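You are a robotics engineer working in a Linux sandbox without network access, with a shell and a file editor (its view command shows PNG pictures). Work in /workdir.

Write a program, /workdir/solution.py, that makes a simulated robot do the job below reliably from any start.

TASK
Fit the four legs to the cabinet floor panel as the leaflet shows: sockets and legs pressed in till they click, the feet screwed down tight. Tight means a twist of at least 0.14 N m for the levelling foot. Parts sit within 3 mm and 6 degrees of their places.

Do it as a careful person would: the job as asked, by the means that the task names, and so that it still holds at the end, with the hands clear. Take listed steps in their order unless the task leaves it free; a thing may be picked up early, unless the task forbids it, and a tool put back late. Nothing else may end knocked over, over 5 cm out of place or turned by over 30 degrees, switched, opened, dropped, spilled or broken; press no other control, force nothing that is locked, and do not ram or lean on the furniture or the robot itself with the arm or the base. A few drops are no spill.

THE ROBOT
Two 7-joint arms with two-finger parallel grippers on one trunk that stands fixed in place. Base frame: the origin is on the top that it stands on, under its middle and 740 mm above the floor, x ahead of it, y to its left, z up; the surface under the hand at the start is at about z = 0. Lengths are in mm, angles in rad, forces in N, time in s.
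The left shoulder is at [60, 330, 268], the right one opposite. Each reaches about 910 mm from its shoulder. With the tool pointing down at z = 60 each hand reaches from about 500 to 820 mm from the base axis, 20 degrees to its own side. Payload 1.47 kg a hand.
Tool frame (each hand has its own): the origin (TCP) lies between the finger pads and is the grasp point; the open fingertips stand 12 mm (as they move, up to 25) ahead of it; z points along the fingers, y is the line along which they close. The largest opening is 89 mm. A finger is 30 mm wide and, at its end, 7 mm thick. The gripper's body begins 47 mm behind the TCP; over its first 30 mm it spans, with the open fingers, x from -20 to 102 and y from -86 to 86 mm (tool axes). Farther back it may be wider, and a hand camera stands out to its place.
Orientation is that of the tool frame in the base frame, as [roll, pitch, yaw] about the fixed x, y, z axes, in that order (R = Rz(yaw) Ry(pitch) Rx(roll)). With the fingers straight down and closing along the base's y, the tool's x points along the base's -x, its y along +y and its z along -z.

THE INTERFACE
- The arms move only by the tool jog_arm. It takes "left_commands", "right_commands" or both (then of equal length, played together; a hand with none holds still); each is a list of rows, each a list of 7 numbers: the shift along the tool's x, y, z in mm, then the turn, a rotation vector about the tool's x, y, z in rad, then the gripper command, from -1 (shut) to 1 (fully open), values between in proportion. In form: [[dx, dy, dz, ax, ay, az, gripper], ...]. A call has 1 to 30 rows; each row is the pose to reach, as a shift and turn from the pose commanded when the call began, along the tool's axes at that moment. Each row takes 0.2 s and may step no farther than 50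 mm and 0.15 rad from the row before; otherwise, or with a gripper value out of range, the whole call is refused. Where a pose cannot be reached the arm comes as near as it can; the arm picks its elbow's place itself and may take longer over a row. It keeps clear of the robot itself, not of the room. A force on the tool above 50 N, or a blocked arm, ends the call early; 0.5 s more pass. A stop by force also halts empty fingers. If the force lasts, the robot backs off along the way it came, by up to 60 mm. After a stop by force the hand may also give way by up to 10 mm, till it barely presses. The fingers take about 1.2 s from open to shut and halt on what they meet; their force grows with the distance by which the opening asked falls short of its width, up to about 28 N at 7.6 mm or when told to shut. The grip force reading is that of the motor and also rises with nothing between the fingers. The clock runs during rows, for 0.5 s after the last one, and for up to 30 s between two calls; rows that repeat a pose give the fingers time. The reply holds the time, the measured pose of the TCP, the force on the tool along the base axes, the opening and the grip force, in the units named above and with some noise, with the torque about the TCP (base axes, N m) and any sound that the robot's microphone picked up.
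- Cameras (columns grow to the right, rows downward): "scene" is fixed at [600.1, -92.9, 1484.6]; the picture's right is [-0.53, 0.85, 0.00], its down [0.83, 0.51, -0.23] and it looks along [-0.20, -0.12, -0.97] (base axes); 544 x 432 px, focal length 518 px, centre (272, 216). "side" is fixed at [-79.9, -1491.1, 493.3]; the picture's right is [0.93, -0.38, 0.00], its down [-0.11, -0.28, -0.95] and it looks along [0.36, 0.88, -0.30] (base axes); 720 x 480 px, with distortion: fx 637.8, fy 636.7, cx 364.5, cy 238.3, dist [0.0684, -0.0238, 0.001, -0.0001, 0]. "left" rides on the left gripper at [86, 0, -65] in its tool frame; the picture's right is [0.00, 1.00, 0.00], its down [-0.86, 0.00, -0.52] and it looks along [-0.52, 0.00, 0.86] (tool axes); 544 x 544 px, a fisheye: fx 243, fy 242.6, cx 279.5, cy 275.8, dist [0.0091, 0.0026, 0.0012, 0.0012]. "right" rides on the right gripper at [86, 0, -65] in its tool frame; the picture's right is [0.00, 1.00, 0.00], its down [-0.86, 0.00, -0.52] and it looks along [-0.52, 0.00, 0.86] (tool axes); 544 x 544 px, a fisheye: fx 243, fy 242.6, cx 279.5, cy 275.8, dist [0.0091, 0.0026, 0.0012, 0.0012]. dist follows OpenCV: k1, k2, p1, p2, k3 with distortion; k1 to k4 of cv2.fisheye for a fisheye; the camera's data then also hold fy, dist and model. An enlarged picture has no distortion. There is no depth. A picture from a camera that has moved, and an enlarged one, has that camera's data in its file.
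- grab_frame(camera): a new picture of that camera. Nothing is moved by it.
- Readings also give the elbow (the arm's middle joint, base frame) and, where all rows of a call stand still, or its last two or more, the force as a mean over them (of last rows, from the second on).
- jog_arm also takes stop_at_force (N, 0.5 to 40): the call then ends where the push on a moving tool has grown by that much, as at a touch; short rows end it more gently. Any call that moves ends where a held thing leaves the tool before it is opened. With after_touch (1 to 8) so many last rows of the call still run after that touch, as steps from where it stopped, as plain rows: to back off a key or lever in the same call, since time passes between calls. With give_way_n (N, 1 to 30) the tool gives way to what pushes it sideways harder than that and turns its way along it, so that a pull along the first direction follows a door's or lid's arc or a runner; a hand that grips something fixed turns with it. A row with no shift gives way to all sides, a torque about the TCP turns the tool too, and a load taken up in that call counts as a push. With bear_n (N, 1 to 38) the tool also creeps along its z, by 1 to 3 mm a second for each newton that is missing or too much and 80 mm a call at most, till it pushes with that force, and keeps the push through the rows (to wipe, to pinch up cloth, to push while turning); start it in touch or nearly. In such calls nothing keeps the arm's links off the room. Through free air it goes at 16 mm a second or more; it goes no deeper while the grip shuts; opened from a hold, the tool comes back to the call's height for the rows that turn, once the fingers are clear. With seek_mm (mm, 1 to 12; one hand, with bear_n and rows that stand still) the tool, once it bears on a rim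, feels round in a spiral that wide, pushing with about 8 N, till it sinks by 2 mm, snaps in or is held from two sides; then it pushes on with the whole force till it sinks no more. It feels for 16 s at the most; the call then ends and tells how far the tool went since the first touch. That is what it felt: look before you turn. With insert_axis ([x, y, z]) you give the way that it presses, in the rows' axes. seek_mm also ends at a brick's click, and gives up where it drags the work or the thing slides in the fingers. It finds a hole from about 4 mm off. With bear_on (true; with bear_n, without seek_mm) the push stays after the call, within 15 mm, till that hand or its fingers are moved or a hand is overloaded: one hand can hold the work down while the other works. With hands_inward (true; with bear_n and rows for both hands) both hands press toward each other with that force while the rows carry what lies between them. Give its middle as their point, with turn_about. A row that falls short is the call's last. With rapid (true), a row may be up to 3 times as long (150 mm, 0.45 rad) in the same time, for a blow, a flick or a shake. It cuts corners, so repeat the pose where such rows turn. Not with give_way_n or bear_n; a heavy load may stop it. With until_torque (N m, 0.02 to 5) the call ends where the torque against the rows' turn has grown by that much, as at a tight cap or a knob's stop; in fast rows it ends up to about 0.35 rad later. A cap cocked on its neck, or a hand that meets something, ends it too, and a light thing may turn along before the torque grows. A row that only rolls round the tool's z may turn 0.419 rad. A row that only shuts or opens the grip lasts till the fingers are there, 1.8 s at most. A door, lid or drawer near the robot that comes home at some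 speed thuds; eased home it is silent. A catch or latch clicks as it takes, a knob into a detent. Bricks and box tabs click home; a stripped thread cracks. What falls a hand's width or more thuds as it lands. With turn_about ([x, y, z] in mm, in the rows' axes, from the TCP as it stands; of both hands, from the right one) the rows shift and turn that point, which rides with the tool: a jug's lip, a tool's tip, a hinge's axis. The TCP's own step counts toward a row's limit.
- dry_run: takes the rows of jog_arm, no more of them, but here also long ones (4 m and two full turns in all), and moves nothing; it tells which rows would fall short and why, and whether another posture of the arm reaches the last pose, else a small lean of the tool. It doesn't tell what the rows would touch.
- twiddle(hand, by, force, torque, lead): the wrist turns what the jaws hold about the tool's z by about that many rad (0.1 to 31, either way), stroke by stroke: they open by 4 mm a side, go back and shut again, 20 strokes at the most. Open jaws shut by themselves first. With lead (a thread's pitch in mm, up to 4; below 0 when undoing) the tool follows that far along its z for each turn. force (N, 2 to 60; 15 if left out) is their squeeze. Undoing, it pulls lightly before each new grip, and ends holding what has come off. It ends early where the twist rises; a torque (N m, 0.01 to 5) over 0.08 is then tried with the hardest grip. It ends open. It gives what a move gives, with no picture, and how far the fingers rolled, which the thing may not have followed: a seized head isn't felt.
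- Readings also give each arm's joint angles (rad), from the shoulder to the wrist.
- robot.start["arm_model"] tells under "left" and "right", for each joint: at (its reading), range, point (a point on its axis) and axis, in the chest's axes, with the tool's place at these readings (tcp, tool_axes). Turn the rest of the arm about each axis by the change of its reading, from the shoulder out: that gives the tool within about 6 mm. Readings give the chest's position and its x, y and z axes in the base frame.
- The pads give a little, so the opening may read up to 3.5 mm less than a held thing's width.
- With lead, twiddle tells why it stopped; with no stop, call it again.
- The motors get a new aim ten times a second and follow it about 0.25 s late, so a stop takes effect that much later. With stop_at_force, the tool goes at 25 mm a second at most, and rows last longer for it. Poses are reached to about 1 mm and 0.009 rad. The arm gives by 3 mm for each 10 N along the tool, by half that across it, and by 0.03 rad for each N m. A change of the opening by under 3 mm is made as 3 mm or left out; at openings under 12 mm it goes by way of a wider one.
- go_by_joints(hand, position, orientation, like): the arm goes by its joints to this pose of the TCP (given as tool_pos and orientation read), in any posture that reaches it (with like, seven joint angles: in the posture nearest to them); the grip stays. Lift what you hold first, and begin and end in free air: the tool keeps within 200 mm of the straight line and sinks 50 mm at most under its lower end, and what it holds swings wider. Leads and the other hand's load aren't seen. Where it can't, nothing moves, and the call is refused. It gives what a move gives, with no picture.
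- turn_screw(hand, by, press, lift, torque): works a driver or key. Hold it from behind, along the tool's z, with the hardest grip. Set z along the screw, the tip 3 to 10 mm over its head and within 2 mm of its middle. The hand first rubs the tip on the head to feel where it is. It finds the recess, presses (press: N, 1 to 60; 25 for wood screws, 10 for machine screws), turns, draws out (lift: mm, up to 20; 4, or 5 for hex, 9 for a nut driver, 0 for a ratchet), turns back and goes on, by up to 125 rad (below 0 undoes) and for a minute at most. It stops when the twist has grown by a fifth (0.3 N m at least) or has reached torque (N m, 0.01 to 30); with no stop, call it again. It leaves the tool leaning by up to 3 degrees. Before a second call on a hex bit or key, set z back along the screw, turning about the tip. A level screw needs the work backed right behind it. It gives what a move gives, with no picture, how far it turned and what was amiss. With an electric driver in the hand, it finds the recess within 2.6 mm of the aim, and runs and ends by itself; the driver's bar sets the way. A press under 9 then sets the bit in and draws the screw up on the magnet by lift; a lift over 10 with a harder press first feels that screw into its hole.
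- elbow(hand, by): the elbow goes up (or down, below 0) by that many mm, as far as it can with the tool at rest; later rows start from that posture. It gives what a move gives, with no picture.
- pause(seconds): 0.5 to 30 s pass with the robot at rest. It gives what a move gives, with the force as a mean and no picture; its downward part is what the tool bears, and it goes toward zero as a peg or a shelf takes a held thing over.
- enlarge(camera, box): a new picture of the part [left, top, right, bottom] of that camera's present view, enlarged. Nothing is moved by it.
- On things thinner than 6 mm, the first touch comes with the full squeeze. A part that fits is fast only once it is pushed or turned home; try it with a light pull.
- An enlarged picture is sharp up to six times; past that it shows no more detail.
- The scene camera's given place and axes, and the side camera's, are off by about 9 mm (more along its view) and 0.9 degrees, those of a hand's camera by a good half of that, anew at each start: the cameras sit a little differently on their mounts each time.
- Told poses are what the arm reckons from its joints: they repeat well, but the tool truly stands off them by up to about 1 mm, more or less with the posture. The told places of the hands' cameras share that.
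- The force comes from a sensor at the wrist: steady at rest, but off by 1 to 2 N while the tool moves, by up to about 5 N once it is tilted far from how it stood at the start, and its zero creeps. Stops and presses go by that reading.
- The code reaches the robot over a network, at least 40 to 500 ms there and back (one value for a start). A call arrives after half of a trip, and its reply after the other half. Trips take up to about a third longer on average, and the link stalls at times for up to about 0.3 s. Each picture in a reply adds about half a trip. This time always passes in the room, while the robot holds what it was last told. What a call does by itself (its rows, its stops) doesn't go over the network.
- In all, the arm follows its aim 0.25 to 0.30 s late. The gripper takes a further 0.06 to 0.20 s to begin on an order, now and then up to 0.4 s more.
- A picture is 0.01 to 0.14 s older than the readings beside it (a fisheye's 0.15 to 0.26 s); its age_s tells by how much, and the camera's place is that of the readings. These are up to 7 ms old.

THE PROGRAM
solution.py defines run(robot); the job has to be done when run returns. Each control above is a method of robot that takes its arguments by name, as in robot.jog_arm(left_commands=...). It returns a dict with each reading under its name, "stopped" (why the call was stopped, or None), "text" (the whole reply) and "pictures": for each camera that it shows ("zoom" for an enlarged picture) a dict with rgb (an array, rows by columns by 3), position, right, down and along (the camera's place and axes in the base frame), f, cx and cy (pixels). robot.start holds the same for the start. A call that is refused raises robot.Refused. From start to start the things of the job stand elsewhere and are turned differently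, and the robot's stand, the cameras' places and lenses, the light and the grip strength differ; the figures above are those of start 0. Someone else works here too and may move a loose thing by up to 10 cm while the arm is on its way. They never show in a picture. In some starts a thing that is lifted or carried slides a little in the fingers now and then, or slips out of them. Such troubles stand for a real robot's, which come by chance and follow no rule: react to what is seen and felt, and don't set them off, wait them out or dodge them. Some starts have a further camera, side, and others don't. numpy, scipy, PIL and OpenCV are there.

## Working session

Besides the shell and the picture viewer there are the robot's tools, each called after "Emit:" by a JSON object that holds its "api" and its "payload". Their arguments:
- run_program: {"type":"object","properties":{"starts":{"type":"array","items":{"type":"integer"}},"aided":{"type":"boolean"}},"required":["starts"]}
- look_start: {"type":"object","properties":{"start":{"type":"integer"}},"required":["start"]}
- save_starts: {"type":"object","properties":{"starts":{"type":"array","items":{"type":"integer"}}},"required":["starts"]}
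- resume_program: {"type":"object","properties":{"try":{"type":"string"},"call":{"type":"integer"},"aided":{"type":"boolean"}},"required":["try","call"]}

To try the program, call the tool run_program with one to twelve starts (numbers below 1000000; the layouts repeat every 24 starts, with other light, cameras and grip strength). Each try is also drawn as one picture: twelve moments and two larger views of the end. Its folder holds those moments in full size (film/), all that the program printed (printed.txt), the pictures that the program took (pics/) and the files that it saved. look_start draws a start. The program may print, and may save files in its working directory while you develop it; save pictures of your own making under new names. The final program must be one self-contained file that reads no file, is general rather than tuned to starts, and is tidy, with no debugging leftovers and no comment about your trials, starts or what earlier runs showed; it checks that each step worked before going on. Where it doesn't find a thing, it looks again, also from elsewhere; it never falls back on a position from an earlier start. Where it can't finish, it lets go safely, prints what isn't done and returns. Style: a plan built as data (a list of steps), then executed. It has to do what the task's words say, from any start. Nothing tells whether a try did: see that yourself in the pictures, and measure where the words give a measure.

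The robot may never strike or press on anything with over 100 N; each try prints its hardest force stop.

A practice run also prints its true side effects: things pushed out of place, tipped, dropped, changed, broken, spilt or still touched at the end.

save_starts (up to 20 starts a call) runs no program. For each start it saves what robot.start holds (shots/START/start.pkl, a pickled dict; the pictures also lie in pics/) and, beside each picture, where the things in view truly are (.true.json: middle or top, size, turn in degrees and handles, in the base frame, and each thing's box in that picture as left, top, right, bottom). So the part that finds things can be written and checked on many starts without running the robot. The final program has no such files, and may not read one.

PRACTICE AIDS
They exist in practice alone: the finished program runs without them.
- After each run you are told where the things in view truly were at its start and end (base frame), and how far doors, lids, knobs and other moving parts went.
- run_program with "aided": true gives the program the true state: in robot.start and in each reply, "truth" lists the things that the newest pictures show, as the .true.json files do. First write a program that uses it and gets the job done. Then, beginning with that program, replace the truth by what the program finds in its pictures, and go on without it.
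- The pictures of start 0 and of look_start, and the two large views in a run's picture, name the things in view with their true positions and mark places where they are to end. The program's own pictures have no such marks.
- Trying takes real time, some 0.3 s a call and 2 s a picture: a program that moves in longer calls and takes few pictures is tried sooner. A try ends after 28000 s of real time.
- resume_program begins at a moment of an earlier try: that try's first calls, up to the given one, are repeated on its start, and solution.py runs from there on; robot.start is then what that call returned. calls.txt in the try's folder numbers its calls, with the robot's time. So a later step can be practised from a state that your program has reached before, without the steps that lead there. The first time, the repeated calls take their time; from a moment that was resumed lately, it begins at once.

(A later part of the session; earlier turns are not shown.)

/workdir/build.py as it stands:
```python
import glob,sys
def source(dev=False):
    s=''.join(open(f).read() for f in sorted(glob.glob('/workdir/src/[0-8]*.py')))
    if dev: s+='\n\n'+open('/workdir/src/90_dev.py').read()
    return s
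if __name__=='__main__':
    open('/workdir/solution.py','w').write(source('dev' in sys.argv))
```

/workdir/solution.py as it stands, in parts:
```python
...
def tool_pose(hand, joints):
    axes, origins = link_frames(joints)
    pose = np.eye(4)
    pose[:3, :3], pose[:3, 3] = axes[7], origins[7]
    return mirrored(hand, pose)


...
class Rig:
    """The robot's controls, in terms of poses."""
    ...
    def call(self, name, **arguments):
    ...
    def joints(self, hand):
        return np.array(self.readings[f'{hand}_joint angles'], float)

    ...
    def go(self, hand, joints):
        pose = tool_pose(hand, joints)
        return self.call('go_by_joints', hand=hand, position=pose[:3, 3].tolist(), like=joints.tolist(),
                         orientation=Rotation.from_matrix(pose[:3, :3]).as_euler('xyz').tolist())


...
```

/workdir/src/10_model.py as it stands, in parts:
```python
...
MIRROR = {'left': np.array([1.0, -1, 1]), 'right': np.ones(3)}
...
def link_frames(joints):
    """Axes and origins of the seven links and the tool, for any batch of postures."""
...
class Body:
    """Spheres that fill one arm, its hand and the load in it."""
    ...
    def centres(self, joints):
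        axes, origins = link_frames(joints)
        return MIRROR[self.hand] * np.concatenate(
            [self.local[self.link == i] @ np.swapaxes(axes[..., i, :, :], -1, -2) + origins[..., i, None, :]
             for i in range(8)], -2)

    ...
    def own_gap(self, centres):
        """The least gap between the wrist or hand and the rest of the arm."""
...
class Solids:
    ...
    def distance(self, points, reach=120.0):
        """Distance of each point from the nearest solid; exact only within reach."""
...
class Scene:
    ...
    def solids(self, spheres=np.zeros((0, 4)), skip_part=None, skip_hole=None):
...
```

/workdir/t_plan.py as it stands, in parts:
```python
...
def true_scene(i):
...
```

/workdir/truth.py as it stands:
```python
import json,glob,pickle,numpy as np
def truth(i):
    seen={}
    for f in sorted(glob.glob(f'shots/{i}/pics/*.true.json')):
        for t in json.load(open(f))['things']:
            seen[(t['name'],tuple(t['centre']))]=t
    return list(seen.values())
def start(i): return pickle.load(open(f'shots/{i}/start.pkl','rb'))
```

```bash
cd /workdir; wc runs/014_start18/printed.txt; head -150 runs/014_start18/printed.txt | cut -c1-260
```

```text
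  344  4504 31572 runs/014_start18/printed.txt
== find the panel (call 0, real 0s)
    map_room (0.7s) bench(370.0,50.0,-90.0) panel(330.0,50.0,90.0) leaflet(680.0,20.0,-82.0)
  #1 t2 jog l [426.8 179.5 349.9] tilt0 w88.9 F[0.1, 0.0, -0.4] 
  #2 t3 jog l [427.3 179.2 349.6] tilt0 w88.9 F[0.1, 0.2, 0.1] 
  #4 pic 1 left
  #5 t7 jog l [426.4 180.  348.6] tilt0 w88.9 F[-0.2, -0.2, -0.1] 
  #7 pic 2 left
  #8 t12 jog l [427.  180.2 349.3] tilt0 w88.9 F[0.1, -0.1, -0.3] 
  #10 pic 3 left
  #11 t16 jog l [427.3 180.1 349.3] tilt0 w88.9 F[-0.2, -0.3, 0.0] 
  #13 pic 4 left
  #14 t19 jog r [ 428.3 -176.7  350.3] tilt0 w88.9 F[0.5, -0.3, -0.6] 
  #15 t20 jog r [ 428.4 -176.9  350.1] tilt0 w88.9 F[0.1, 0.1, -0.8] 
  #17 pic 5 right
  #18 t24 jog r [ 428.8 -177.8  349.7] tilt0 w88.9 F[0.3, -0.2, -0.6] 
  #20 pic 6 right
  #21 t28 jog r [ 428.6 -176.6  349.1] tilt0 w88.9 F[0.3, 0.3, -0.1] 
  #23 pic 7 right
  #24 t32 jog r [ 429.2 -177.4  348.5] tilt0 w88.9 F[0.3, 0.2, -0.4] 
  #26 pic 8 right
    map_room (0.7s) bench(380.0,50.0,-91.0) panel(340.0,50.0,91.0) leaflet(690.0,20.0,-83.0)
  #27 t39 go_ l [251.  492.4 312.1] tilt0 w88.9 F[0.1, -0.1, -0.4]  q[-0.68 -0.8  -0.02  2.45 -0.01  1.49  0.01] dq0.02 dp1.6
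  #28 t42 go_ r [ 279.9 -449.9  312.2] tilt0 w88.9 F[0.4, 0.4, -0.2]  q[-0.5  -0.8   0.    2.45  0.    1.49  0.  ] dq0.00 dp1.1
  #30 pic 9 scene
    map_room (0.8s) bench(380.0,50.0,-91.0) panel(340.0,50.0,91.0) leaflet(690.0,20.0,-83.0)
Done: find the panel
== calibrate the left camera (call 30, real 30s)
  #31 t48 go_ l [392.7 320.6 263.1] tilt0 w88.9 F[-0.2, -0.1, 0.0]  q[ 0.06 -0.49 -0.03  2.4  -0.01  1.23 -1.04] dq0.01 dp1.2
  #32 t50 go_ l [352.2  55.  189.2] tilt0 w88.9 F[-0.3, -0.2, -0.3]  q[ 0.77 -0.18 -0.01  2.35 -0.01  0.97 -2.08] dq0.02 dp1.4
  #34 pic 10 left
  #35 t55 go_ l [336.8  42.4 259.7] tilt0 w88.9 F[-0.2, -0.2, -0.1]  q[ 0.91 -0.25 -0.09  2.21 -0.02  1.19 -1.04] dq0.02 dp0.8
  #37 pic 11 left
  #38 t60 go_ l [326.7  54.6 188.8] tilt0 w88.9 F[-0.2, -0.3, -0.1]  q[ 0.71 -0.24  0.09  2.41  0.03  0.98  0.48] dq0.00 dp1.5
  #40 pic 12 left
  #41 t64 go_ l [342.3  58.5 259.5] tilt0 w88.9 F[-0.1, -0.3, -0.3]  q[ 0.54 -0.29  0.21  2.24  0.06  1.19  1.98] dq0.07 dp0.8
  #43 pic 13 left
    calibrate (0.2s) 4 views mount [-0.91  5.65 -0.5 ] [-0.15  0.52 -0.28] panel(340.1,51.1,90.2) sup 0.91 hits 1167
Done: calibrate the left camera
== calibrate the right camera (call 43, real 44s)
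  #44 t70 go_ l [250.9 492.2 311.9] tilt0 w88.9 F[-0.1, -0.3, -0.1]  q[-0.68 -0.81 -0.01  2.45 -0.01  1.49  0.01] dq0.02 dp1.8
  #45 t74 go_ r [391.1  -7.8 189.3] tilt20 w88.9 F[0.1, -0.6, -0.2]  q[ 0.53  0.17  0.11  1.94  0.27  1.26 -2.31] dq0.06 dp0.7
  #47 pic 14 right
  #48 t79 go_ r [357.    1.  224.3] tilt10 w88.9 F[0.5, -0.4, -0.1]  q[ 0.65  0.    0.12  2.03  0.15  1.22 -0.08] dq0.02 dp1.2
  #49 t83 go_ r [324.3   6.  259.3] tilt0 w88.9 F[-0.1, -0.3, -0.6]  q[ 0.74 -0.17  0.15  2.12  0.03  1.18  2.15] dq0.06 dp0.8
  #51 pic 15 right
  #52 t88 go_ r [309.3   9.  188.8] tilt0 w88.9 F[0.3, 0.0, -0.6]  q[ 0.83 -0.11  0.11  2.28  0.01  0.98  0.62] dq0.13 dp1.3
  #54 pic 16 right
  #55 t92 go_ r [322.1  22.2 259. ] tilt0 w88.9 F[0.3, 0.0, -0.9]  q[ 0.87 -0.13  0.06  2.09  0.01  1.18 -0.65] dq0.06 dp1.2
  #57 pic 17 right
    calibrate (0.2s) 4 views mount [  0.84   1.66 -14.14] [-0.44  0.18  0.19] panel(340.6,50.3,90.3) sup 0.89 hits 1134
Done: calibrate the right camera
== find the parts (call 57, real 62s)
    notice (0.3s) f0(93,199)r417e1.4 f0(303,-247)r495e2.3 s0(352,-424)r635e2.2 l0(520,-154,73)r585e2.0 | loose ffls doubts 1
    notice (0.3s) f0(304,-247)r402e2.7 s0(302,351)r422e0.3 s0(353,-423)r530e3.1 f0(92,200)r438e0.6 l0(520,-154,73)r351e2.4 l0(138,-173,-119)r545e2.3 | loose ffllss doubts 1
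    notice (0.3s) f0(303,-248)r378e2.2 s0(302,349)r550e1.7 l0(139,-172,-119)r406e1.7 l0(520,-154,73)r384e1.8 l0(566,367,-18)r604e1.1 s0(304,534)r701e2.6 | loose fflllsss doubts 2
    notice (0.4s) f0(303,-248)r395e2.3 s0(302,351)r452e0.3 s0(352,-423)r523e2.5 f0(92,199)r469e0.8 f0(400,412)r626e1.8 l0(139,-172,-119)r393e1.7 l0(567,368,-17)r520e1.6 l0(519,-158,73)r425e3.0 | loose ffflllsss doubts 2
    notice (0.2s) f0(93,200)r432e0.6 f0(302,-246)r509e2.0 s0(573,-275)r565e2.3 s0(351,-422)r645e2.5 l0(519,-154,73)r465e1.6 l0(138,-172,-119)r506e1.5 | loose ffflllssss doubts 2
    notice (0.3s) f0(399,412)r459e2.0 s0(301,352)r420e1.4 f0(303,-247)r393e2.0 s0(304,537)r572e1.7 f0(91,201)r442e0.8 l0(138,-172,-119)r424e1.4 | loose ffflllssss doubts 2
    notice (0.5s) f0(92,199)r463e0.7 f0(400,412)r563e1.1 s0(302,351)r508e0.6 s0(304,535)r658e1.3 l0(519,-153,73)r404e2.2 l0(516,455,-28)r616e1.8 l0(567,367,-16)r578e1.3 | loose fffllllssss doubts 5
    notice (0.4s) s0(301,352)r415e1.7 f0(399,413)r478e2.4 s0(573,-276)r496e1.9 s0(303,537)r577e2.5 f0(527,-387)r639e2.4 l0(520,-154,73)r401e2.0 f0(302,-246)r526e1.9 l0(515,456,-27)r627e3.3 | loose ffffllllssss doubts 6
    notice (0.4s) f0(303,-250)r439e3.0 f0(528,-388)r462e2.6 s0(352,-425)r458e1.9 s0(573,-277)r461e2.4 l0(138,-173,-119)r509e1.8 l0(519,-155,73)r457e1.4 f0(92,197)r760e2.6 | loose ffffllllssss doubts 8
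    notice (0.2s) f0(528,-388)r467e3.4 f0(304,-249)r482e3.2 s0(573,-277)r437e2.4 s0(353,-425)r510e2.8 l0(139,-172,-119)r569e1.8 l0(520,-155,73)r429e1.5 | loose ffffllllssss doubts 8
    notice (0.3s) f0(302,-248)r477e1.4 f0(528,-387)r530e3.0 s0(573,-277)r488e2.1 s0(351,-425)r552e1.5 l0(138,-173,-118)r528e1.7 l0(519,-155,73)r441e1.4 | loose ffffllllssss doubts 9
    notice (0.3s) f0(302,-249)r436e1.6 f0(528,-389)r518e2.9 s0(352,-425)r499e2.4 s0(574,-278)r501e2.9 l0(139,-172,-118)r469e1.9 l0(520,-155,73)r465e1.5 | loose ffffllllssss doubts 9
    notice (0.3s) f0(400,412)r446e1.1 f0(93,200)r518e1.2 s0(302,352)r438e1.2 s0(572,-275)r696e2.3 l0(515,455,-27)r479e2.7 l0(566,368,-17)r466e1.9 l0(138,-173,-119)r653e2.0 l0(519,-153,73)r594e1.9 | loose ffffllllssss doubts 9
    notice (0.3s) f0(400,412)r474e1.2 s0(302,353)r484e1.8 s0(574,-274)r644e4.2 s0(305,536)r561e0.4 f0(93,201)r587e1.8 f0(304,-246)r661e3.8 l0(566,368,-18)r450e1.8 l0(520,-153,73)r557e2.8 l0(516,455,-27)r484e2.5 l0(139,-172,-118)r700e1.5 | loose ffffllllssss do
    notice (0.4s) f0(401,412)r523e0.8 f0(94,200)r561e1.7 s0(303,352)r508e1.4 s0(306,536)r621e0.9 l0(567,368,-18)r506e2.0 l0(516,456,-27)r548e2.6 | loose ffffllllssss doubts 11
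    notice (0.4s) f0(400,411)r494e1.3 s0(302,352)r465e0.8 s0(573,-275)r635e2.8 s0(304,536)r566e0.8 l0(520,-154,73)r543e2.1 l0(566,367,-18)r516e1.2 f0(528,-386)r765e3.6 l0(515,455,-27)r539e2.3 | loose ffffllllssss doubts 12
    notice (0.4s) f0(302,-249)r347e1.5 f0(528,-389)r442e3.5 s0(352,-425)r419e2.3 s0(574,-278)r423e2.8 l0(567,370,-48)r684e4.5 l0(520,-155,73)r386e1.7 | loose ffffllllssss doubts 13
    notice (0.3s) f0(400,412)r438e1.5 s0(302,352)r407e1.1 s0(304,536)r514e1.0 f0(303,-247)r567e2.4 s0(573,-276)r626e2.2 f0(528,-387)r698e3.0 l0(520,-154,73)r524e1.8 l0(566,367,-17)r467e1.3 l0(515,455,-27)r490e2.4 | loose ffffllllssss doubts 13
Done: find the parts
== press in socket 1 (call 57, real 68s)
    transfer (0.5s) right s0(302,352)r407e1.1 angle -15 open 62.0 cost 1.3 hole [254.74 224.84] spot None
  #58 t105 go_ r [306.1 349.1 145.9] tilt15 w88.9 F[0.4, 0.1, -0.5]  q[1.11 0.97 0.09 0.86 0.18 1.23 1.89] dq0.02 dp1.5
  #60 pic 18 right
    refine_panel (0.0s) (343.6,49.4,90.2) moved 3.4 sup 0.92 hits 79
    notice (0.3s) f0(402,409)r241e2.5 s0(304,350)r225e2.6 f0(97,199)r357e5.1 l0(517,453,-26)r333e1.1 s0(307,533)r375e3.5 | loose ffffllllssss doubts 13
  #61 t109 jog r [308.2 346.1 107. ] tilt15 w61.9 F[0.1, 0.1, -0.5] 
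  #62 t112 jog r [308.3 346.4  46.8] tilt15 w61.9 F[0.2, -0.1, 0.0] {'stop_at_force': 6.0}
  #63 t114 jog r [308.2 346.2  46.3] tilt15 w40.3 F[0.3, 0.0, 0.2] 
  #64 t116 jog r [308.  346.6 146.2] tilt15 w40.3 F[-0.3, -0.3, -0.9] 
  #65 t119 go_ r [258.4 230.  118.8] tilt15 w40.3 F[0.5, 0.0, -0.3]  q[1.17 0.76 0.07 1.23 0.   1.42 0.17] dq0.03 dp1.5
  #67 pic 19 right
    refine_hold (0.0s) end [ 7.12  0.   46.58] d [ 0.37  0.   -0.28] tilt 1.0 sup 0.78 hits 29
    refine_panel (0.0s) (341.8,52.0,90.2) moved 3.2 sup 0.80 hits 166
  #68 t122 jog r [259.6 231.6  99.3] tilt16 w40.3 F[0.0, 0.1, -1.0] 
  #69 t124 jog r [258.7 231.5  69.2] tilt17 w40.3 F[0.2, 0.3, 0.1] {'stop_at_force': 5.0}
  #70 t125 jog r [258.7 231.6  68.7] tilt16 w40.3 F[0.3, -0.3, -0.4] 
  #71 t128 jog r [259.  232.4  54. ] tilt16 w40.3 F[0.5, -0.3, 0.3] {'stop_at_force': 5.0} STOP stopped in row 7 (right hand): touch
  #72 t132 jog r [260.6 234.6  46.7] tilt16 w40.3 F[-3.4, -14.7, 37.3] {'bear_n': 38.0} heard=snap
  #73 t134 jog r [260.5 234.5  46.6] tilt16 w56.5 F[0.7, -0.4, -0.2] 
  #74 t136 jog r [258.6 231.8 113.4] tilt17 w56.5 F[0.1, 0.2, -0.3] 
  #75 t138 jog r [258.4 232.3 113.9] tilt17 w88.6 F[0.0, 0.0, -0.4] 
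  #77 pic 20 right
    refine_panel (0.0s) (342.3,52.1,90.2) moved 0.6 sup 0.81 hits 247
    seat_error (0.0s) -0.1 sup 0.89
    notice (0.3s) l0(520,-149,75)r549e6.4 l0(582,-288,104)r691e15.7!! f0(94,201)r380e2.1 | loose ffffllllsss doubts 13
Done: press in socket 1
== press in socket 2 (call 77, real 104s)
    transfer (0.4s) right s0(352,-425)r419e2.3 angle -15 open 62.0 cost 1.6 hole [ 258.03 -123.26] spot None
  #78 t143 go_ r [ 498.  -139.7  176.5] tilt12 w88.6 F[0.2, -0.3, -0.5]  q[ 0.59  0.23 -0.19  1.87  0.02  1.24  0.53] dq0.01 dp2.2
  #79 t146 go_ r [ 354.4 -429.4  145.2] tilt15 w88.6 F[0.4, -0.1, -0.4]  q[ 0.03 -0.34 -0.47  2.58  0.06  1.03  0.86] dq0.00 dp2.3
  #81 pic 21 right
    refine_panel (0.0s) (339.2,48.8,90.1) moved 5.0 sup 0.84 hits 228
    notice (0.4s) f0(525,-389)r285e1.1 s0(350,-425)r228e1.2 s0(571,-279)r373e1.8 f0(301,-249)r359e0.9 s3(157,-164,-130)r561e19.9!! s2(498,-189,132)r530e39.6!! | loose ffffllllsss doubts 13
  #82 t150 jog r [ 351.5 -430.6  106.6] tilt15 w61.6 F[0.3, -0.3, 0.0] 
  #83 t153 jog r [ 350.9 -429.9   47. ] tilt15 w61.6 F[0.5, -0.4, -0.4] {'stop_at_force': 6.0}
  #84 t156 jog r [ 351.1 -430.    47.2] tilt15 w40.3 F[0.0, -0.1, 0.1] 
  #85 t158 jog r [ 350.9 -430.6  146.9] tilt15 w40.3 F[0.2, -0.2, -0.3] 
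  #86 t161 go_ r [ 262.9 -120.4  118.4] tilt15 w40.3 F[0.0, -0.1, -0.5]  q[ 0.64 -0.23  0.16  2.58  0.04  1.05 -0.02] dq0.03 dp2.1
  #88 pic 22 right
    refine_hold (0.0s) end [ 7.38  0.   46.67] d [ 0.02  0.   -0.56] tilt 0.6 sup 0.68 hits 19
    refine_panel (0.0s) (340.2,51.7,90.3) moved 3.7 sup 0.89 hits 101
  #89 t165 jog r [ 259.4 -119.   100. ] tilt15 w40.3 F[0.5, 0.3, -0.4] 
  #90 t167 jog r [ 259.4 -120.4   68.6] tilt16 w40.3 F[0.2, -0.2, -0.6] {'stop_at_force': 5.0}
  #91 t168 jog r [ 259.7 -119.8   68.9] tilt15 w40.3 F[0.2, 0.0, -0.3] 
  #92 t170 jog r [ 259.9 -120.1   54.6] tilt15 w40.3 F[0.1, 0.0, 0.7] {'stop_at_force': 5.0} STOP stopped in row 7 (right hand): touch
  #93 t174 jog r [ 261.  -118.5   47.9] tilt16 w40.3 F[-9.4, -8.9, 40.9] {'bear_n': 38.0} heard=snap
  #94 t176 jog r [ 260.5 -118.7   47.8] tilt15 w56.9 F[-0.1, -0.3, -0.1] 
  #95 t178 jog r [ 259.6 -120.5  124.5] tilt15 w56.9 F[0.0, 0.3, -0.2] 
  #96 t180 jog r [ 259.7 -120.7  124.5] tilt15 w88.9 F[0.2, 0.0, -0.1] 
  #98 pic 23 right
    refine_panel (0.0s) (340.0,51.7,90.3) moved 0.3 sup 0.89 hits 148
    seat_error (0.0s) 0.2 sup 0.93
    notice (0.1s) f0(303,-246)r270e2.9 l0(138,-172,-119)r296e0.7 | loose ffffllllss doubts 13
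Done: press in socket 2
== press in socket 3 (call 98, real 139s)
    transfer (0.3s) right s0(571,-279)r373e1.8 angle 0 open 62.0 cost 1.0 hole [ 425.91 -122.82] spot None
  #99 t185 go_ r [ 570.5 -276.8  142.3] tilt0 w88.9 F[0.0, -0.1, -0.1]  q[ 0.15  0.24 -0.05  2.    0.02  0.91  0.09] dq0.01 dp2.3
  #101 pic 24 right
    refine_panel (0.0s) (338.9,50.0,90.2) moved 2.2 sup 0.79 hits 206
    notice (0.3s) s0(572,-277)r239e1.1 f0(527,-388)r283e1.9 f0(301,-249)r427e0.9 l0(517,-154,72)r291e0.8 l0(750,-427,19)r425e228.8!! | loose fffflllllss doubts 13
  #102 t189 jog r [ 572.3 -278.5  103.3] tilt0 w61.6 F[-0.2, -0.1, -0.2] 
  #103 t193 jog r [ 572.1 -277.7   43.3] tilt0 w61.6 F[0.2, -0.4, -0.5] {'stop_at_force': 6.0}
  #104 t195 jog r [ 572.1 -277.3   43.7] tilt0 w41.0 F[0.4, -0.1, 0.0] 
  #105 t197 jog r [ 572.5 -277.3  144.1] tilt0 w41.0 F[0.2, -0.3, -0.6] 
  #106 t199 go_ r [ 426.4 -122.2  115.7] tilt0 w41.0 F[0.2, -0.4, -0.7]  q[ 0.35  0.01  0.16  2.38 -0.    0.75 -0.01] dq0.10 dp1.1
  #108 pic 25 right
    refine_hold (0.0s) end [-0.01  0.   43.3 ] d [-0.4  0.  -0.2] tilt -0.2 sup 0.73 hits 23
    refine_panel (0.0s) (339.7,49.9,90.3) moved 1.1 sup 0.74 hits 103
  #109 t202 jog r [ 425.7 -124.5   95.9] tilt0 w41.0 F[-0.1, -0.3, -0.3] 
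  #110 t204 jog r [ 426.  -124.3   66.1] tilt1 w41.0 F[0.3, -0.3, -0.6] {'stop_at_force': 5.0}
  #111 t205 jog r [ 426.4 -124.1   65.3] tilt0 w41.0 F[0.1, 0.2, -0.5] 
  #112 t208 jog r [ 426.1 -123.6   51.3] tilt0 w41.0 F[-0.2, 0.1, 0.5] {'stop_at_force': 5.0} STOP stopped in row 7 (right hand): touch
  #113 t211 jog r [ 427.5 -122.5   44.9] tilt0 w40.7 F[-13.8, -5.8, 37.4] {'bear_n': 38.0} heard=snap
  #114 t214 jog r [ 426.8 -123.2   44.8] tilt0 w56.9 F[0.1, -0.1, -0.4] 
  #115 t216 jog r [ 425.8 -125.   117.3] tilt0 w56.9 F[0.4, 0.0, -0.7] 
  #116 t217 jog r [ 425.5 -124.1  117.1] tilt0 w88.9 F[0.4, 0.1, -0.4] 
  #118 pic 26 right
    refine_panel (0.0s) (339.2,49.7,90.2) moved 1.0 sup 0.76 hits 195
```

View /workdir/runs/014_start18/film.png

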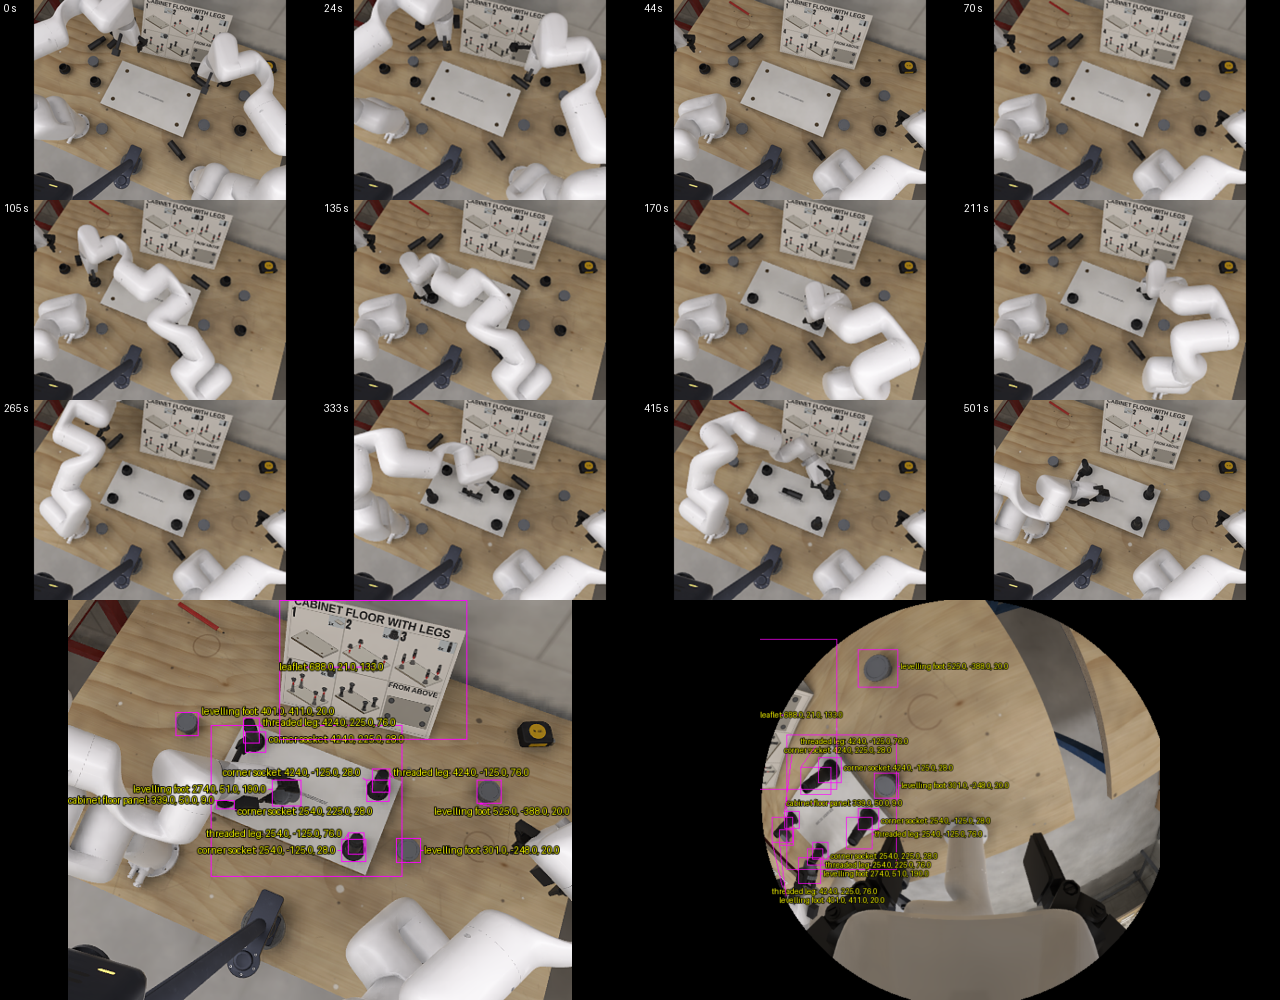

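```bash
cd /workdir; sed -n 151,330p runs/014_start18/printed.txt | cut -c1-230
```

```text
    seat_error (0.0s) 0.4 sup 0.97
    notice (0.3s) f0(528,-387)r364e3.0 f0(302,-249)r331e1.2 f0(88,201)r548e4.4 l0(142,-159,-115)r524e12.5 l0(519,-154,73)r210e1.5 | loose ffffllllls doubts 13
Done: press in socket 3
== press in socket 4 (call 118, real 173s)
    transfer (0.1s) left s0(307,533)r375e3.5 angle 0 open 62.0 cost 1.3 hole [423.61 224.98] spot None
  #119 t222 go_ r [ 280.3 -449.9  312.9] tilt0 w88.9 F[0.1, 0.3, -0.4]  q[-0.5  -0.8  -0.    2.45  0.    1.49  0.  ] dq0.00 dp0.7
  #120 t224 go_ l [307.2 533.7 142.2] tilt0 w88.9 F[-0.4, -0.4, 0.2]  q[-0.64 -0.39 -0.04  2.69 -0.02  0.85 -0.14] dq0.02 dp1.4
  #122 pic 27 left
    refine_panel (0.0s) (340.9,50.6,90.2) moved 2.1 sup 0.88 hits 168
    notice (0.2s) f0(401,413)r268e1.9 s0(305,537)r227e1.1 l0(517,455,-27)r325e1.8 f0(92,199)r564e0.6 | loose ffffllllls doubts 13
  #123 t228 jog l [303.8 537.6 103.2] tilt0 w61.9 F[-0.5, -0.4, 0.1] 
  #124 t231 jog l [304.3 537.1  43.7] tilt0 w61.9 F[-0.4, -0.3, 0.1] {'stop_at_force': 6.0}
  #125 t233 jog l [304.4 537.1  43.7] tilt0 w42.5 F[-0.5, -0.2, 0.5] 
  #126 t235 jog l [305.2 537.3 144. ] tilt0 w42.5 F[-0.2, -0.4, 0.0] 
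  #127 t238 go_ l [423.7 227.1 116. ] tilt0 w42.5 F[-0.1, -0.3, -0.1]  q[ 0.29 -0.13 -0.01  2.53 -0.01  0.73 -0.23] dq0.01 dp2.2
  #129 pic 28 left
    refine_hold (0.0s) end [ 0.15  0.   43.74] d [ 0.23  0.   -1.19] tilt -0.2 sup 0.77 hits 25
    refine_panel (0.0s) (340.0,50.7,90.1) moved 1.4 sup 0.90 hits 100
  #130 t242 jog l [424.4 225.2  95.5] tilt0 w42.5 F[-0.1, -0.1, 0.0] 
  #131 t244 jog l [423.7 225.7  65.7] tilt0 w42.5 F[-0.1, -0.4, -0.4] {'stop_at_force': 5.0}
  #132 t245 jog l [424.5 226.5  64.4] tilt0 w42.5 F[-0.2, -0.4, 0.0] 
  #133 t248 jog l [424.5 226.4  51.2] tilt0 w42.5 F[-0.3, -0.3, 0.5] {'stop_at_force': 5.0} STOP stopped in row 7 (left hand): touch
  #134 t252 jog l [425.6 225.6  46. ] tilt0 w42.5 F[-13.9, 2.8, 36.5] {'bear_n': 38.0} heard=snap
  #135 t254 jog l [425.  225.8  45.7] tilt0 w58.3 F[-0.5, -0.3, 0.0] 
  #136 t256 jog l [423.8 226.8 120.8] tilt0 w58.3 F[-0.1, -0.2, 0.3] 
  #137 t257 jog l [423.9 226.8 120.5] tilt0 w88.9 F[-0.2, -0.2, 0.1] 
  #139 pic 29 left
    refine_panel (0.0s) (339.4,51.1,90.2) moved 1.1 sup 0.88 hits 207
    seat_error (0.0s) 0.5 sup 0.94
    notice (0.3s) l0(566,368,-18)r270e2.3 l0(515,456,-27)r325e3.5 | loose fffflllll doubts 14
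Done: press in socket 4
== press in leg 1 (call 139, real 204s)
    transfer (0.1s) left l0(515,456,-27)r325e3.5 angle -45 open 52.5 cost 1.1 hole [253.76 225.8 ] spot None
  #140 t264 go_ l [527.8 450.3 131.6] tilt45 w88.9 F[-0.1, -0.5, 0.1]  q[ 0.39  0.81 -0.65  1.39 -0.03  1.7   2.43] dq0.01 dp0.9
  #142 pic 30 left
    refine_panel (0.0s) (341.0,51.1,90.1) moved 1.9 sup 0.90 hits 216
    notice (0.2s) f0(402,412)r270e1.3 f0(96,201)r553e3.7 l0(567,367,-18)r280e1.5 l0(516,455,-27)r238e1.6 | loose fffflllll doubts 14
  #143 t268 jog l [528.7 448.6  92.4] tilt45 w52.9 F[-0.2, -0.6, 0.1] 
  #144 t271 jog l [529.3 448.   32.4] tilt45 w52.9 F[0.0, -0.3, -0.1] {'stop_at_force': 6.0}
  #145 t273 jog l [529.4 448.1  32.8] tilt45 w32.4 F[0.0, -0.2, 0.2] 
  #146 t275 jog l [529.8 448.1 133.2] tilt45 w32.4 F[-0.4, -0.8, -0.5] 
  #147 t277 go_ l [435.4 361.  214.9] tilt36 w32.4 F[-0.5, -0.6, -0.6]  q[ 0.47  0.24 -0.51  1.82 -0.05  1.71  1.69] dq0.06 dp1.4
  #148 t280 go_ l [266.7 218.7 170.9] tilt45 w32.4 F[-0.2, -0.5, -0.3]  q[ 0.55 -0.02 -0.04  2.3  -0.01  1.66 -0.01] dq0.12 dp1.6
  #150 pic 31 left
    refine_hold (0.0s) end [36.13  0.   58.63] d [0. 0. 0.] tilt 0.0 sup 0.00 hits 0
    refine_panel (0.0s) (341.7,51.1,90.5) moved 1.9 sup 0.81 hits 103
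  #151 t283 jog l [269.7 217.3 152. ] tilt45 w32.4 F[-0.3, -0.5, -0.3] 
  #152 t286 jog l [268.5 217.  121.7] tilt45 w32.4 F[-0.4, -0.6, -0.2] {'stop_at_force': 5.0}
  #153 t287 jog l [269.6 217.5 120.9] tilt45 w32.4 F[-0.3, -0.6, -0.3] 
  #154 t290 jog l [270.1 217.5  92.1] tilt45 w32.4 F[-0.4, -0.1, 1.2] {'stop_at_force': 5.0} STOP stopped in row 12 (left hand): touch
  #155 t294 jog l [270.5 217.2  88.6] tilt47 w32.4 F[-4.7, 4.1, 36.4] {'bear_n': 38.0} heard=snap
  #156 t296 jog l [270.1 217.4  88.6] tilt46 w47.9 F[-0.2, -0.7, -0.1] 
  #157 t298 jog l [268.3 219.  167.6] tilt45 w47.9 F[-0.1, -0.7, -0.3] 
  #158 t300 jog l [268.5 218.8 167.3] tilt45 w88.6 F[-0.1, -0.6, -0.1] 
  #160 pic 32 left
    refine_panel (0.1s) (341.8,51.1,90.5) moved 0.2 sup 0.76 hits 101
    seat_error (0.0s) 0.0 sup 0.00
    notice (0.3s) f0(94,200)r312e2.4 | loose ffffllll doubts 14
Done: press in leg 1
== press in leg 2 (call 160, real 236s)
    transfer (1.6s) left l0(138,-172,-119)r296e0.7 angle -105 open 52.5 cost 2.7 hole [ 258.29 -124.59] spot [350.   -2.5  34.3]
  #161 t308 go_ l [ 139.7 -166.7  129.9] tilt15 w88.6 F[-0.3, -0.5, -0.2]  q[1.31 0.13 0.06 2.25 0.29 0.58 2.2 ] dq0.01 dp1.8
  #163 pic 33 left
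    refine_panel (0.0s) (339.0,52.2,90.3) moved 3.8 sup 0.88 hits 93
    notice (0.1s) f0(302,-246)r266e2.6 l0(138,-170,-119)r206e1.0 | loose ffffllll doubts 14
  #164 t312 jog l [ 141.  -165.1   91.7] tilt15 w52.6 F[-0.4, -0.5, 0.1] 
  #165 t315 jog l [ 141.2 -165.2   30.9] tilt15 w52.6 F[-0.2, -0.5, -0.2] {'stop_at_force': 6.0}
  #166 t317 jog l [ 141.4 -165.3   31.2] tilt15 w32.4 F[-0.1, -0.6, 0.0] 
  #167 t319 jog l [ 141.4 -165.5  131.7] tilt15 w32.4 F[-0.2, -0.7, 0.0] 
  #168 t322 go_ l [254.2 -79.2 133.1] tilt2 w32.4 F[-0.3, -0.8, -0.1]  q[1.06 0.08 0.05 2.23 0.04 0.85 0.81] dq0.05 dp1.5
  #169 t324 go_ l [349.6  45.5 148.9] tilt15 w32.4 F[-0.4, -0.5, -0.4]  q[ 0.86  0.04  0.    2.2  -0.19  1.11 -0.6 ] dq0.07 dp1.2
  #170 t330 jog l [350.8  44.4  49. ] tilt15 w32.4 F[-0.4, -0.5, 0.7] {'stop_at_force': 5.0} STOP stopped in row 4 (left hand): touch
  #171 t331 jog l [350.9  44.5  49. ] tilt15 w47.9 F[-0.2, -0.6, 0.1] 
  #172 t333 jog l [350.5  44.6 149. ] tilt15 w47.9 F[-0.2, -0.4, -0.3] 
    transfer (0.1s) left l0(519,-154,73)r210e1.5 angle -45 open 52.5 cost 1.1 hole [ 254.75 -123.16] spot None
  #173 t336 go_ l [ 523.4 -140.2  131.3] tilt45 w47.9 F[-0.7, -0.2, -0.4]  q[ 0.38  0.65  0.28  1.61  0.82  0.83 -1.83] dq0.03 dp1.3
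  #174 t337 jog l [ 523.5 -140.   131.6] tilt45 w88.9 F[-0.3, -0.5, -0.1] 
  #176 pic 34 left
    refine_panel (0.0s) (338.1,52.3,90.2) moved 0.9 sup 0.86 hits 178
    notice (0.3s) f0(527,-384)r335e4.3 f0(302,-246)r338e2.3 l0(518,-152,73)r238e3.1 | loose ffffllll doubts 16
  #177 t342 jog l [ 522.  -138.3   92.3] tilt45 w52.9 F[-0.3, -0.3, 0.1] 
  #178 t345 jog l [ 522.3 -138.7   32.9] tilt45 w52.9 F[-0.6, -0.4, -0.2] {'stop_at_force': 6.0}
  #179 t346 jog l [ 521.9 -138.6   32.7] tilt45 w32.4 F[-0.7, -0.2, 0.0] 
  #180 t348 jog l [ 522.1 -138.5  131.9] tilt45 w32.4 F[-0.5, -0.5, -0.3] 
  #181 t353 go_ l [ 269.3 -126.1  170.9] tilt45 w32.4 F[-0.3, -0.6, -0.4]  q[0.85 0.67 0.09 1.34 0.41 1.76 0.62] dq0.01 dp1.7
  #183 pic 35 left
    refine_hold (0.0s) end [35.1  0.  58.7] d [-0.18  0.    0.1 ] tilt -0.5 sup 0.75 hits 25
    refine_panel (0.1s) (340.3,51.1,90.2) moved 2.6 sup 0.83 hits 251
  #184 t356 jog l [ 271.4 -128.6  152.1] tilt45 w32.4 F[-0.2, -0.9, -0.1] 
  #185 t358 jog l [ 272.2 -127.6  121.3] tilt45 w32.4 F[-0.1, -0.6, -0.1] {'stop_at_force': 5.0}
  #186 t359 jog l [ 271.6 -129.3  120.7] tilt45 w32.4 F[-0.4, -1.0, -0.3] 
  #187 t362 jog l [ 270.8 -128.4   91.3] tilt45 w32.4 F[-0.4, -0.7, 0.9] {'stop_at_force': 5.0} STOP stopped in row 12 (left hand): touch
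  #188 t366 jog l [ 272.9 -129.4   81. ] tilt45 w32.4 F[-1.8, 8.2, 33.2] {'bear_n': 38.0} heard=snap
  #189 t369 jog l [ 272.7 -129.    81. ] tilt45 w47.9 F[-0.5, -0.6, 0.1] 
  #190 t370 jog l [ 269.9 -128.3  156.6] tilt44 w47.9 F[-0.2, -0.7, -0.1] 
  #191 t372 jog l [ 269.8 -128.4  156.3] tilt44 w88.9 F[-0.3, -0.7, -0.2] 
  #193 pic 36 left
    refine_panel (0.1s) (340.6,51.1,90.2) moved 0.5 sup 0.78 hits 256
    seat_error (0.0s) -1.4 sup 0.48
    notice (0.3s)  | loose fffflll doubts 17
Done: press in leg 2
== press in leg 3 (call 193, real 287s)
    transfer (0.9s) left l0(567,367,-18)r280e1.5 angle 60 open 52.5 cost 1.4 hole [ 426.1  -123.69] spot None
  #194 t378 go_ l [444.8 421.1 312.5] tilt53 w88.9 F[-0.1, -0.6, 0.0]  q[-0.02  0.48 -0.07  1.26 -0.25  2.28 -0.03] dq0.01 dp1.4
  #195 t381 go_ l [578.4 364.8 132.2] tilt30 w88.9 F[-0.4, -0.5, -0.1]  q[-0.    0.69  0.01  1.33 -0.16  1.63 -0.27] dq0.00 dp2.0
  #197 pic 37 left
    refine_panel (0.1s) (341.8,50.4,90.3) moved 1.9 sup 0.84 hits 179
    notice (0.1s) f0(402,412)r327e1.0 l0(357,49,90)r448e3.7 l0(567,367,-18)r194e1.0 | loose fffflll doubts 17
  #198 t385 jog l [577.2 362.7  92.8] tilt30 w52.9 F[-0.3, -0.7, 0.0] 
  #199 t388 jog l [578.5 363.1  33.1] tilt30 w52.9 F[-0.4, -0.6, 0.2] {'stop_at_force': 6.0}
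  #200 t390 jog l [578.5 363.   33.3] tilt30 w32.4 F[-0.7, -0.8, 0.7] 
  #201 t392 jog l [577.6 362.9 132.4] tilt30 w32.4 F[-0.2, -0.7, -0.9] 
  #202 t395 go_ l [483.7 244.6 323.5] tilt41 w32.4 F[-0.4, -0.7, -0.4]  q[ 0.03  0.24 -0.12  1.53  0.5   1.92 -0.17] dq0.01 dp2.2
  #203 t398 go_ l [ 434.7 -108.9  168.2] tilt60 w32.4 F[-0.3, -0.2, -0.5]  q[ 0.24  0.49  0.35  1.85  1.04  1.11 -2.19] dq0.01 dp1.0
  #205 pic 38 left
    refine_hold (0.0s) end [-47.58   0.    47.02] d [-3.83  0.   -4.92] tilt -4.2 sup 0.28 hits 13
    refine_panel (0.1s) (338.9,52.8,90.2) moved 3.9 sup 0.92 hits 198
  #206 t402 jog l [ 433.3 -106.7  150. ] tilt60 w32.4 F[-0.2, -0.7, -0.4] 
  #207 t404 jog l [ 433.6 -108.1  119.4] tilt60 w32.4 F[-0.3, -0.4, -0.4] {'stop_at_force': 5.0}
  #208 t405 jog l [ 432.9 -106.9  118.6] tilt60 w32.4 F[-0.3, -0.5, -0.4] 
  #209 t409 jog l [ 433.  -107.6   88.7] tilt60 w32.4 F[-0.6, -0.4, 0.7] {'stop_at_force': 5.0} STOP stopped in row 12 (left hand): touch
  #210 t413 jog l [ 433.4 -108.7   78.5] tilt61 w32.4 F[-8.6, 11.5, 34.6] {'bear_n': 38.0} heard=snap
  #211 t415 jog l [ 433.3 -108.6   78.2] tilt61 w48.2 F[-0.4, -0.2, -0.2] 
  #212 t416 jog l [ 431.9 -109.4  151. ] tilt60 w48.2 F[-0.3, -0.6, 0.0] 
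  #213 t418 jog l [ 431.8 -109.3  150.9] tilt60 w88.6 F[-0.4, -0.6, -0.1] 
  #215 pic 39 left
    refine_panel (0.1s) (338.7,52.8,90.2) moved 0.3 sup 0.91 hits 248
    seat_error (0.0s) 0.3 sup 0.32
    notice (0.4s) f0(302,-245)r330e3.4 f0(526,-383)r399e5.2 | loose ffffll doubts 19
Done: press in leg 3
== press in leg 4 (call 215, real 320s)
    transfer (0.9s) right l0(350,50,90)r206e3.2 angle 45 open 52.5 cost 1.2 hole [422.91 228.17] spot None
  #216 t424 go_ l [466.1 243.9 254. ] tilt28 w88.6 F[-0.4, -0.5, 0.2]  q[-0.16 -0.14  0.12  2.16  0.52  1.28 -1.1 ] dq0.08 dp1.0
  #217 t428 go_ l [250.5 491.6 312.7] tilt0 w88.6 F[-0.3, 0.0, -0.2]  q[-0.68 -0.8  -0.01  2.45 -0.01  1.49  0.01] dq0.02 dp1.2
  #218 t430 go_ r [ 437.4 -254.9  294.7] tilt22 w88.9 F[-0.1, -0.3, -0.4]  q[ 0.3  -0.03 -0.01  1.85 -0.15  1.67 -0.23] dq0.03 dp1.5
  #219 t432 go_ r [351.1  64.1 150.4] tilt45 w88.9 F[-0.6, 0.2, -0.2]  q[ 1.14  0.74 -0.04  1.26 -0.31  1.84 -0.45] dq0.03 dp1.4
  #221 pic 40 right
    refine_panel (0.1s) (337.9,54.3,90.7) moved 3.0 sup 0.63 hits 241
    notice (0.3s) f0(302,-243)r450e5.5 l0(354,52,90)r185e3.2 | loose ffffll doubts 20
  #222 t437 jog r [353.3  66.9 111. ] tilt45 w52.9 F[-0.4, 0.0, -0.2] 
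  #223 t440 jog r [353.8  65.7  49.5] tilt45 w52.9 F[0.0, 0.3, -0.3] {'stop_at_force': 6.0}
  #224 t442 jog r [353.8  65.7  49.7] tilt45 w32.0 F[-0.1, 0.3, -0.2] 
  #225 t444 jog r [354.5  65.9 149.7] tilt45 w32.0 F[-0.7, -0.4, -0.8] 
  #226 t446 go_ r [352.4 145.1 109.8] tilt27 w32.0 F[-0.1, -0.1, 0.0]  q[ 0.77  0.78  0.23  1.26  0.08  1.52 -1.11] dq0.05 dp1.4
  #227 t448 go_ r [434.4 217.5 170.7] tilt45 w32.0 F[-0.5, 0.2, -0.3]  q[ 0.44  0.8   0.45  1.28  0.51  1.18 -1.8 ] dq0.05 dp1.2
  #229 pic 41 right
    refine_hold (0.0s) end [-35.7   0.   57.7] d [ 0.04  0.   -0.28] tilt -0.9 sup 0.47 hits 8
    refine_panel (0.1s) (342.2,49.3,90.2) moved 8.3 sup 0.86 hits 225
  #230 t452 jog r [437.8 213.6 151. ] tilt44 w32.0 F[0.2, 0.3, 0.0] 
  #231 t454 jog r [437.7 213.4 120.7] tilt45 w32.0 F[-0.2, -0.2, 0.6] {'stop_at_force': 5.0}
  #232 t455 jog r [436.6 214.7 120.7] tilt44 w32.0 F[-0.2, -0.2, 0.2] 
  #233 t457 jog r [437.5 214.1 115.4] tilt44 w32.0 F[-0.3, -0.9, 0.5] {'stop_at_force': 5.0} STOP stopped in row 5 (right hand): touch
  #234 t462 jog r [439.1 211.9  84.9] tilt54 w32.0 F[0.3, 0.0, 1.6] {'bear_n': 38.0, 'seek_mm': 5} he first touch=[1.5, -2.5, -30.8] heard=snap STOP stopped in row 3 (right hand): it sank and bears again, or is held from two sides
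  #235 t464 jog r [439.1 211.9  84.9] tilt54 w47.9 F[0.0, -0.1, 0.7] 
  #236 t466 jog r [438.9 211.8 173.9] tilt54 w47.9 F[-0.1, -0.6, 0.6] 
  #237 t467 jog r [438.8 212.  174.4] tilt54 w88.9 F[0.0, -0.4, 0.6] 
  #239 pic 42 right
    refine_panel (0.1s) (342.3,48.9,90.2) moved 0.4 sup 0.85 hits 275
    seat_error (0.0s) -0.0 sup 0.35
    notice (0.1s) f0(403,409)r361e2.8 f0(97,199)r456e5.2 | loose ffffl doubts 20
Done: press in leg 4
== screw down foot 1 (call 239, real 355s)
    transfer (0.1s) left f0(94,200)r312e2.4 angle 0 open 77.0 cost 3.0 hole [256.66 223.63] spot None
  #240 t472 go_ r [ 503.9 -176.9  284.5] tilt18 w88.9 F[-0.4, -0.2, 0.4]  q[-0.02  0.04  0.21  1.84  0.29  1.38 -0.95] dq0.04 dp1.9
  #241 t476 go_ r [ 279.6 -449.7  312.8] tilt0 w88.9 F[0.1, 0.0, 0.1]  q[-0.5  -0.8   0.    2.45  0.    1.49 -0.  ] dq0.00 dp0.6
  #242 t477 go_ l [436.7 274.1 379.3] tilt48 w88.6 F[0.1, 0.2, -0.4]  q[ 0.07 -0.78 -0.16  2.54  0.66  0.87 -0.06] dq0.00 dp0.4
  #243 t479 go_ l [442.7 121.5 393.4] tilt72 w88.6 F[-0.2, 0.0, -0.2]  q[ 0.79 -0.76 -0.29  2.64  1.35  0.27 -0.13] dq0.02 dp0.6
  #244 t481 go_ l [312.2  60.1 241.1] tilt51 w88.6 F[-0.2, -0.2, 0.0]  q[ 1.55 -0.75 -0.45  2.75  2.01 -0.37 -0.19] dq0.00 dp1.2
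  #245 t483 go_ l [ 94.  200.2 138.9] tilt0 w88.6 F[-0.1, -0.2, -0.1]  q[ 2.25 -0.71 -0.56  2.84  2.7  -0.98 -0.29] dq0.05 dp0.7
  #247 pic 43 left
    refine_panel (0.0s) (340.8,52.4,90.2) moved 3.7 sup 0.84 hits 207
    notice (0.2s) f0(93,202)r222e1.9 | loose ffffl doubts 20
  #248 t488 jog l [ 91.7 202.3  98. ] tilt0 w77.0 F[-0.1, 0.0, 0.0] 
  #249 t491 jog l [ 93.8 201.8  38.5] tilt0 w77.0 F[0.0, -0.2, 0.1] {'stop_at_force': 6.0}
  #250 t494 jog l [ 93.9 201.9  38.8] tilt0 w57.2 F[0.0, -0.1, 0.0] 
  #251 t495 jog l [ 93.6 201.8 139. ] tilt0 w57.2 F[-0.1, 0.0, -0.2] 
  #252 t497 go_ l [267.9  65.7 203.1] tilt44 w57.2 F[-0.1, 0.1, -0.5]  q[ 1.44 -0.65 -0.22  2.8   2.2  -0.36 -0.53] dq0.03 dp1.7
  #253 go_by_joints REFUSED go_by_joints was refused: it found no way there; nothing moved {'hand': 'left', 'position': [300.1481929808685, -4.547956743958437, 312.6136729344338], 'like': [1.1213682003850496, -0.7429104469500325, 
screw down foot 1: go_by_joints was refused: it found no way there; nothing moved
  #254 go_by_joints REFUSED go_by_joints was refused: it found no way there; nothing moved {'hand': 'left', 'position': [514.5975466063975, 252.0634918892831, 253.55238882119852], 'like': [0.31793692632876475, -0.3938232654465534,
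```

```bash
cd /workdir; grep -m2 "REFUSED" runs/014_start18/printed.txt | cut -c1-500; tail -12 runs/014_start18/calls.txt; cat > t_tmp.py <<'EOF'
from build import source
exec(source())
np.set_printoptions(suppress=True,linewidth=200,precision=2)
from t_plan import true_scene
sc=true_scene(18)
sc.fitted=[['socket','leg'] for _ in range(4)];sc.loose=[]
b=Body('left',57)
for q in ([2.25,-0.71,-0.56,2.84,2.7,-0.98,-0.29],[1.55,-0.75,-0.45,2.75,2.01,-0.37,-0.19],[1.44,-0.65,-0.22,2.8,2.2,-0.36,-0.53]):
    q=np.array(q);c=b.centres(q[None]);d=sc.solids().distance(c[0])-b.radius
    print(b.own_gap(c),[round(float(d[b.link==i].min())) for i in range(8)])
    print((link_frames(q)[1]*MIRROR['left']).round())
EOF
OMP_NUM_THREADS=1 python3 t_tmp.py
```

```text
  #253 go_by_joints REFUSED go_by_joints was refused: it found no way there; nothing moved {'hand': 'left', 'position': [300.1481929808685, -4.547956743958437, 312.6136729344338], 'like': [1.1213682003850496, -0.7429104469500325, -0.14157216709629403, 2.7867755180967335, 1.4738024307040372, 0.20587121443000317, -0.3735312255962404], 'orientation': [2.0471292586068275, -0.23067697524967223, 0.15671128691066805]}
  #254 go_by_joints REFUSED go_by_joints was refused: it found no way there; nothing moved {'hand': 'left', 'position': [514.5975466063975, 252.0634918892831, 253.55238882119852], 'like': [0.31793692632876475, -0.3938232654465534, -0.12387711317680028, 2.630408235032002, 1.0951585740103342, 0.22813396405899722, -0.4211966978945767], 'orientation': [2.42573484724699, -0.4640962868648464, 0.5704273580238451]}
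241 475.5 s go_by_joints
242 477.4 s go_by_joints
243 479.4 s go_by_joints
244 481.3 s go_by_joints
245 483.2 s go_by_joints
246 484.6 s pause
247 485.0 s grab_frame
248 487.8 s jog_arm
249 491.1 s jog_arm
250 493.5 s jog_arm
251 495.4 s jog_arm
252 497.4 s go_by_joints
[18.91] [-64, 51, 216, 274, 120, 118, 85, 24]
[[ 60. 330. 268.]
 [ 60. 330. 268.]
 [180. 479. 490.]
 [180. 435. 519.]
 [ 58. 134. 386.]
 [ 58. 134. 386.]
 [ 95. 201. 289.]
 [ 96. 201. 139.]]
[129.23] [-64, 51, 213, 295, 208, 184, 162, 124]
[[ 60. 330. 268.]
 [ 60. 330. 268.]
 [ 56. 530. 482.]
 [ 79. 496. 515.]
 [174. 169. 429.]
 [174. 169. 429.]
 [253. 161. 334.]
 [313.  63. 239.]]
[104.22] [-64, 51, 221, 291, 167, 169, 142, 92]
[[ 60. 330. 268.]
 [ 60. 330. 268.]
 [ 37. 506. 501.]
 [ 54. 467. 532.]
 [137. 150. 407.]
 [137. 150. 407.]
 [212. 154. 309.]
 [269.  68. 201.]]
```

```bash
cd /workdir; python3 - <<'EOF'
from build import source
s=source()
s+='''
np.set_printoptions(suppress=True,linewidth=200,precision=2)
def run(robot):
    rig=Rig(robot);rig.openings['left']=0
    h='left';q0=rig.joints(h);print(q0)
    def tr(tag,q,like=True,back=True):
        pose=tool_pose(h,q);k=dict(like=q.tolist()) if like else {}
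        try:
            r=rig.call('go_by_joints',hand=h,position=pose[:3,3].tolist(),orientation=Rotation.from_matrix(pose[:3,:3]).as_euler('xyz').tolist(),**k)
            print(tag,'ok',q,rig.joints(h),r['t'],r['stopped'])
            if back:
                try: rig.go(h,q0);print('  back',rig.joints(h))
                except Setback as e: print('  back refused')
        except Setback as e: print(tag,'REF',q,e)
    g=np.array([1.1213682003850496, -0.7429104469500325, -0.14157216709629403, 2.7867755180967335, 1.4738024307040372, 0.20587121443000317, -0.3735312255962404])
    for f in (0.1,0.3,0.5,0.7,0.85,1.0): tr(f'share {f}',q0+f*(g-q0))
    tr('nolike',g,like=False,back=False)
'''
open('solution.py','w').write(s)
EOF
```

```text
(no output)
```

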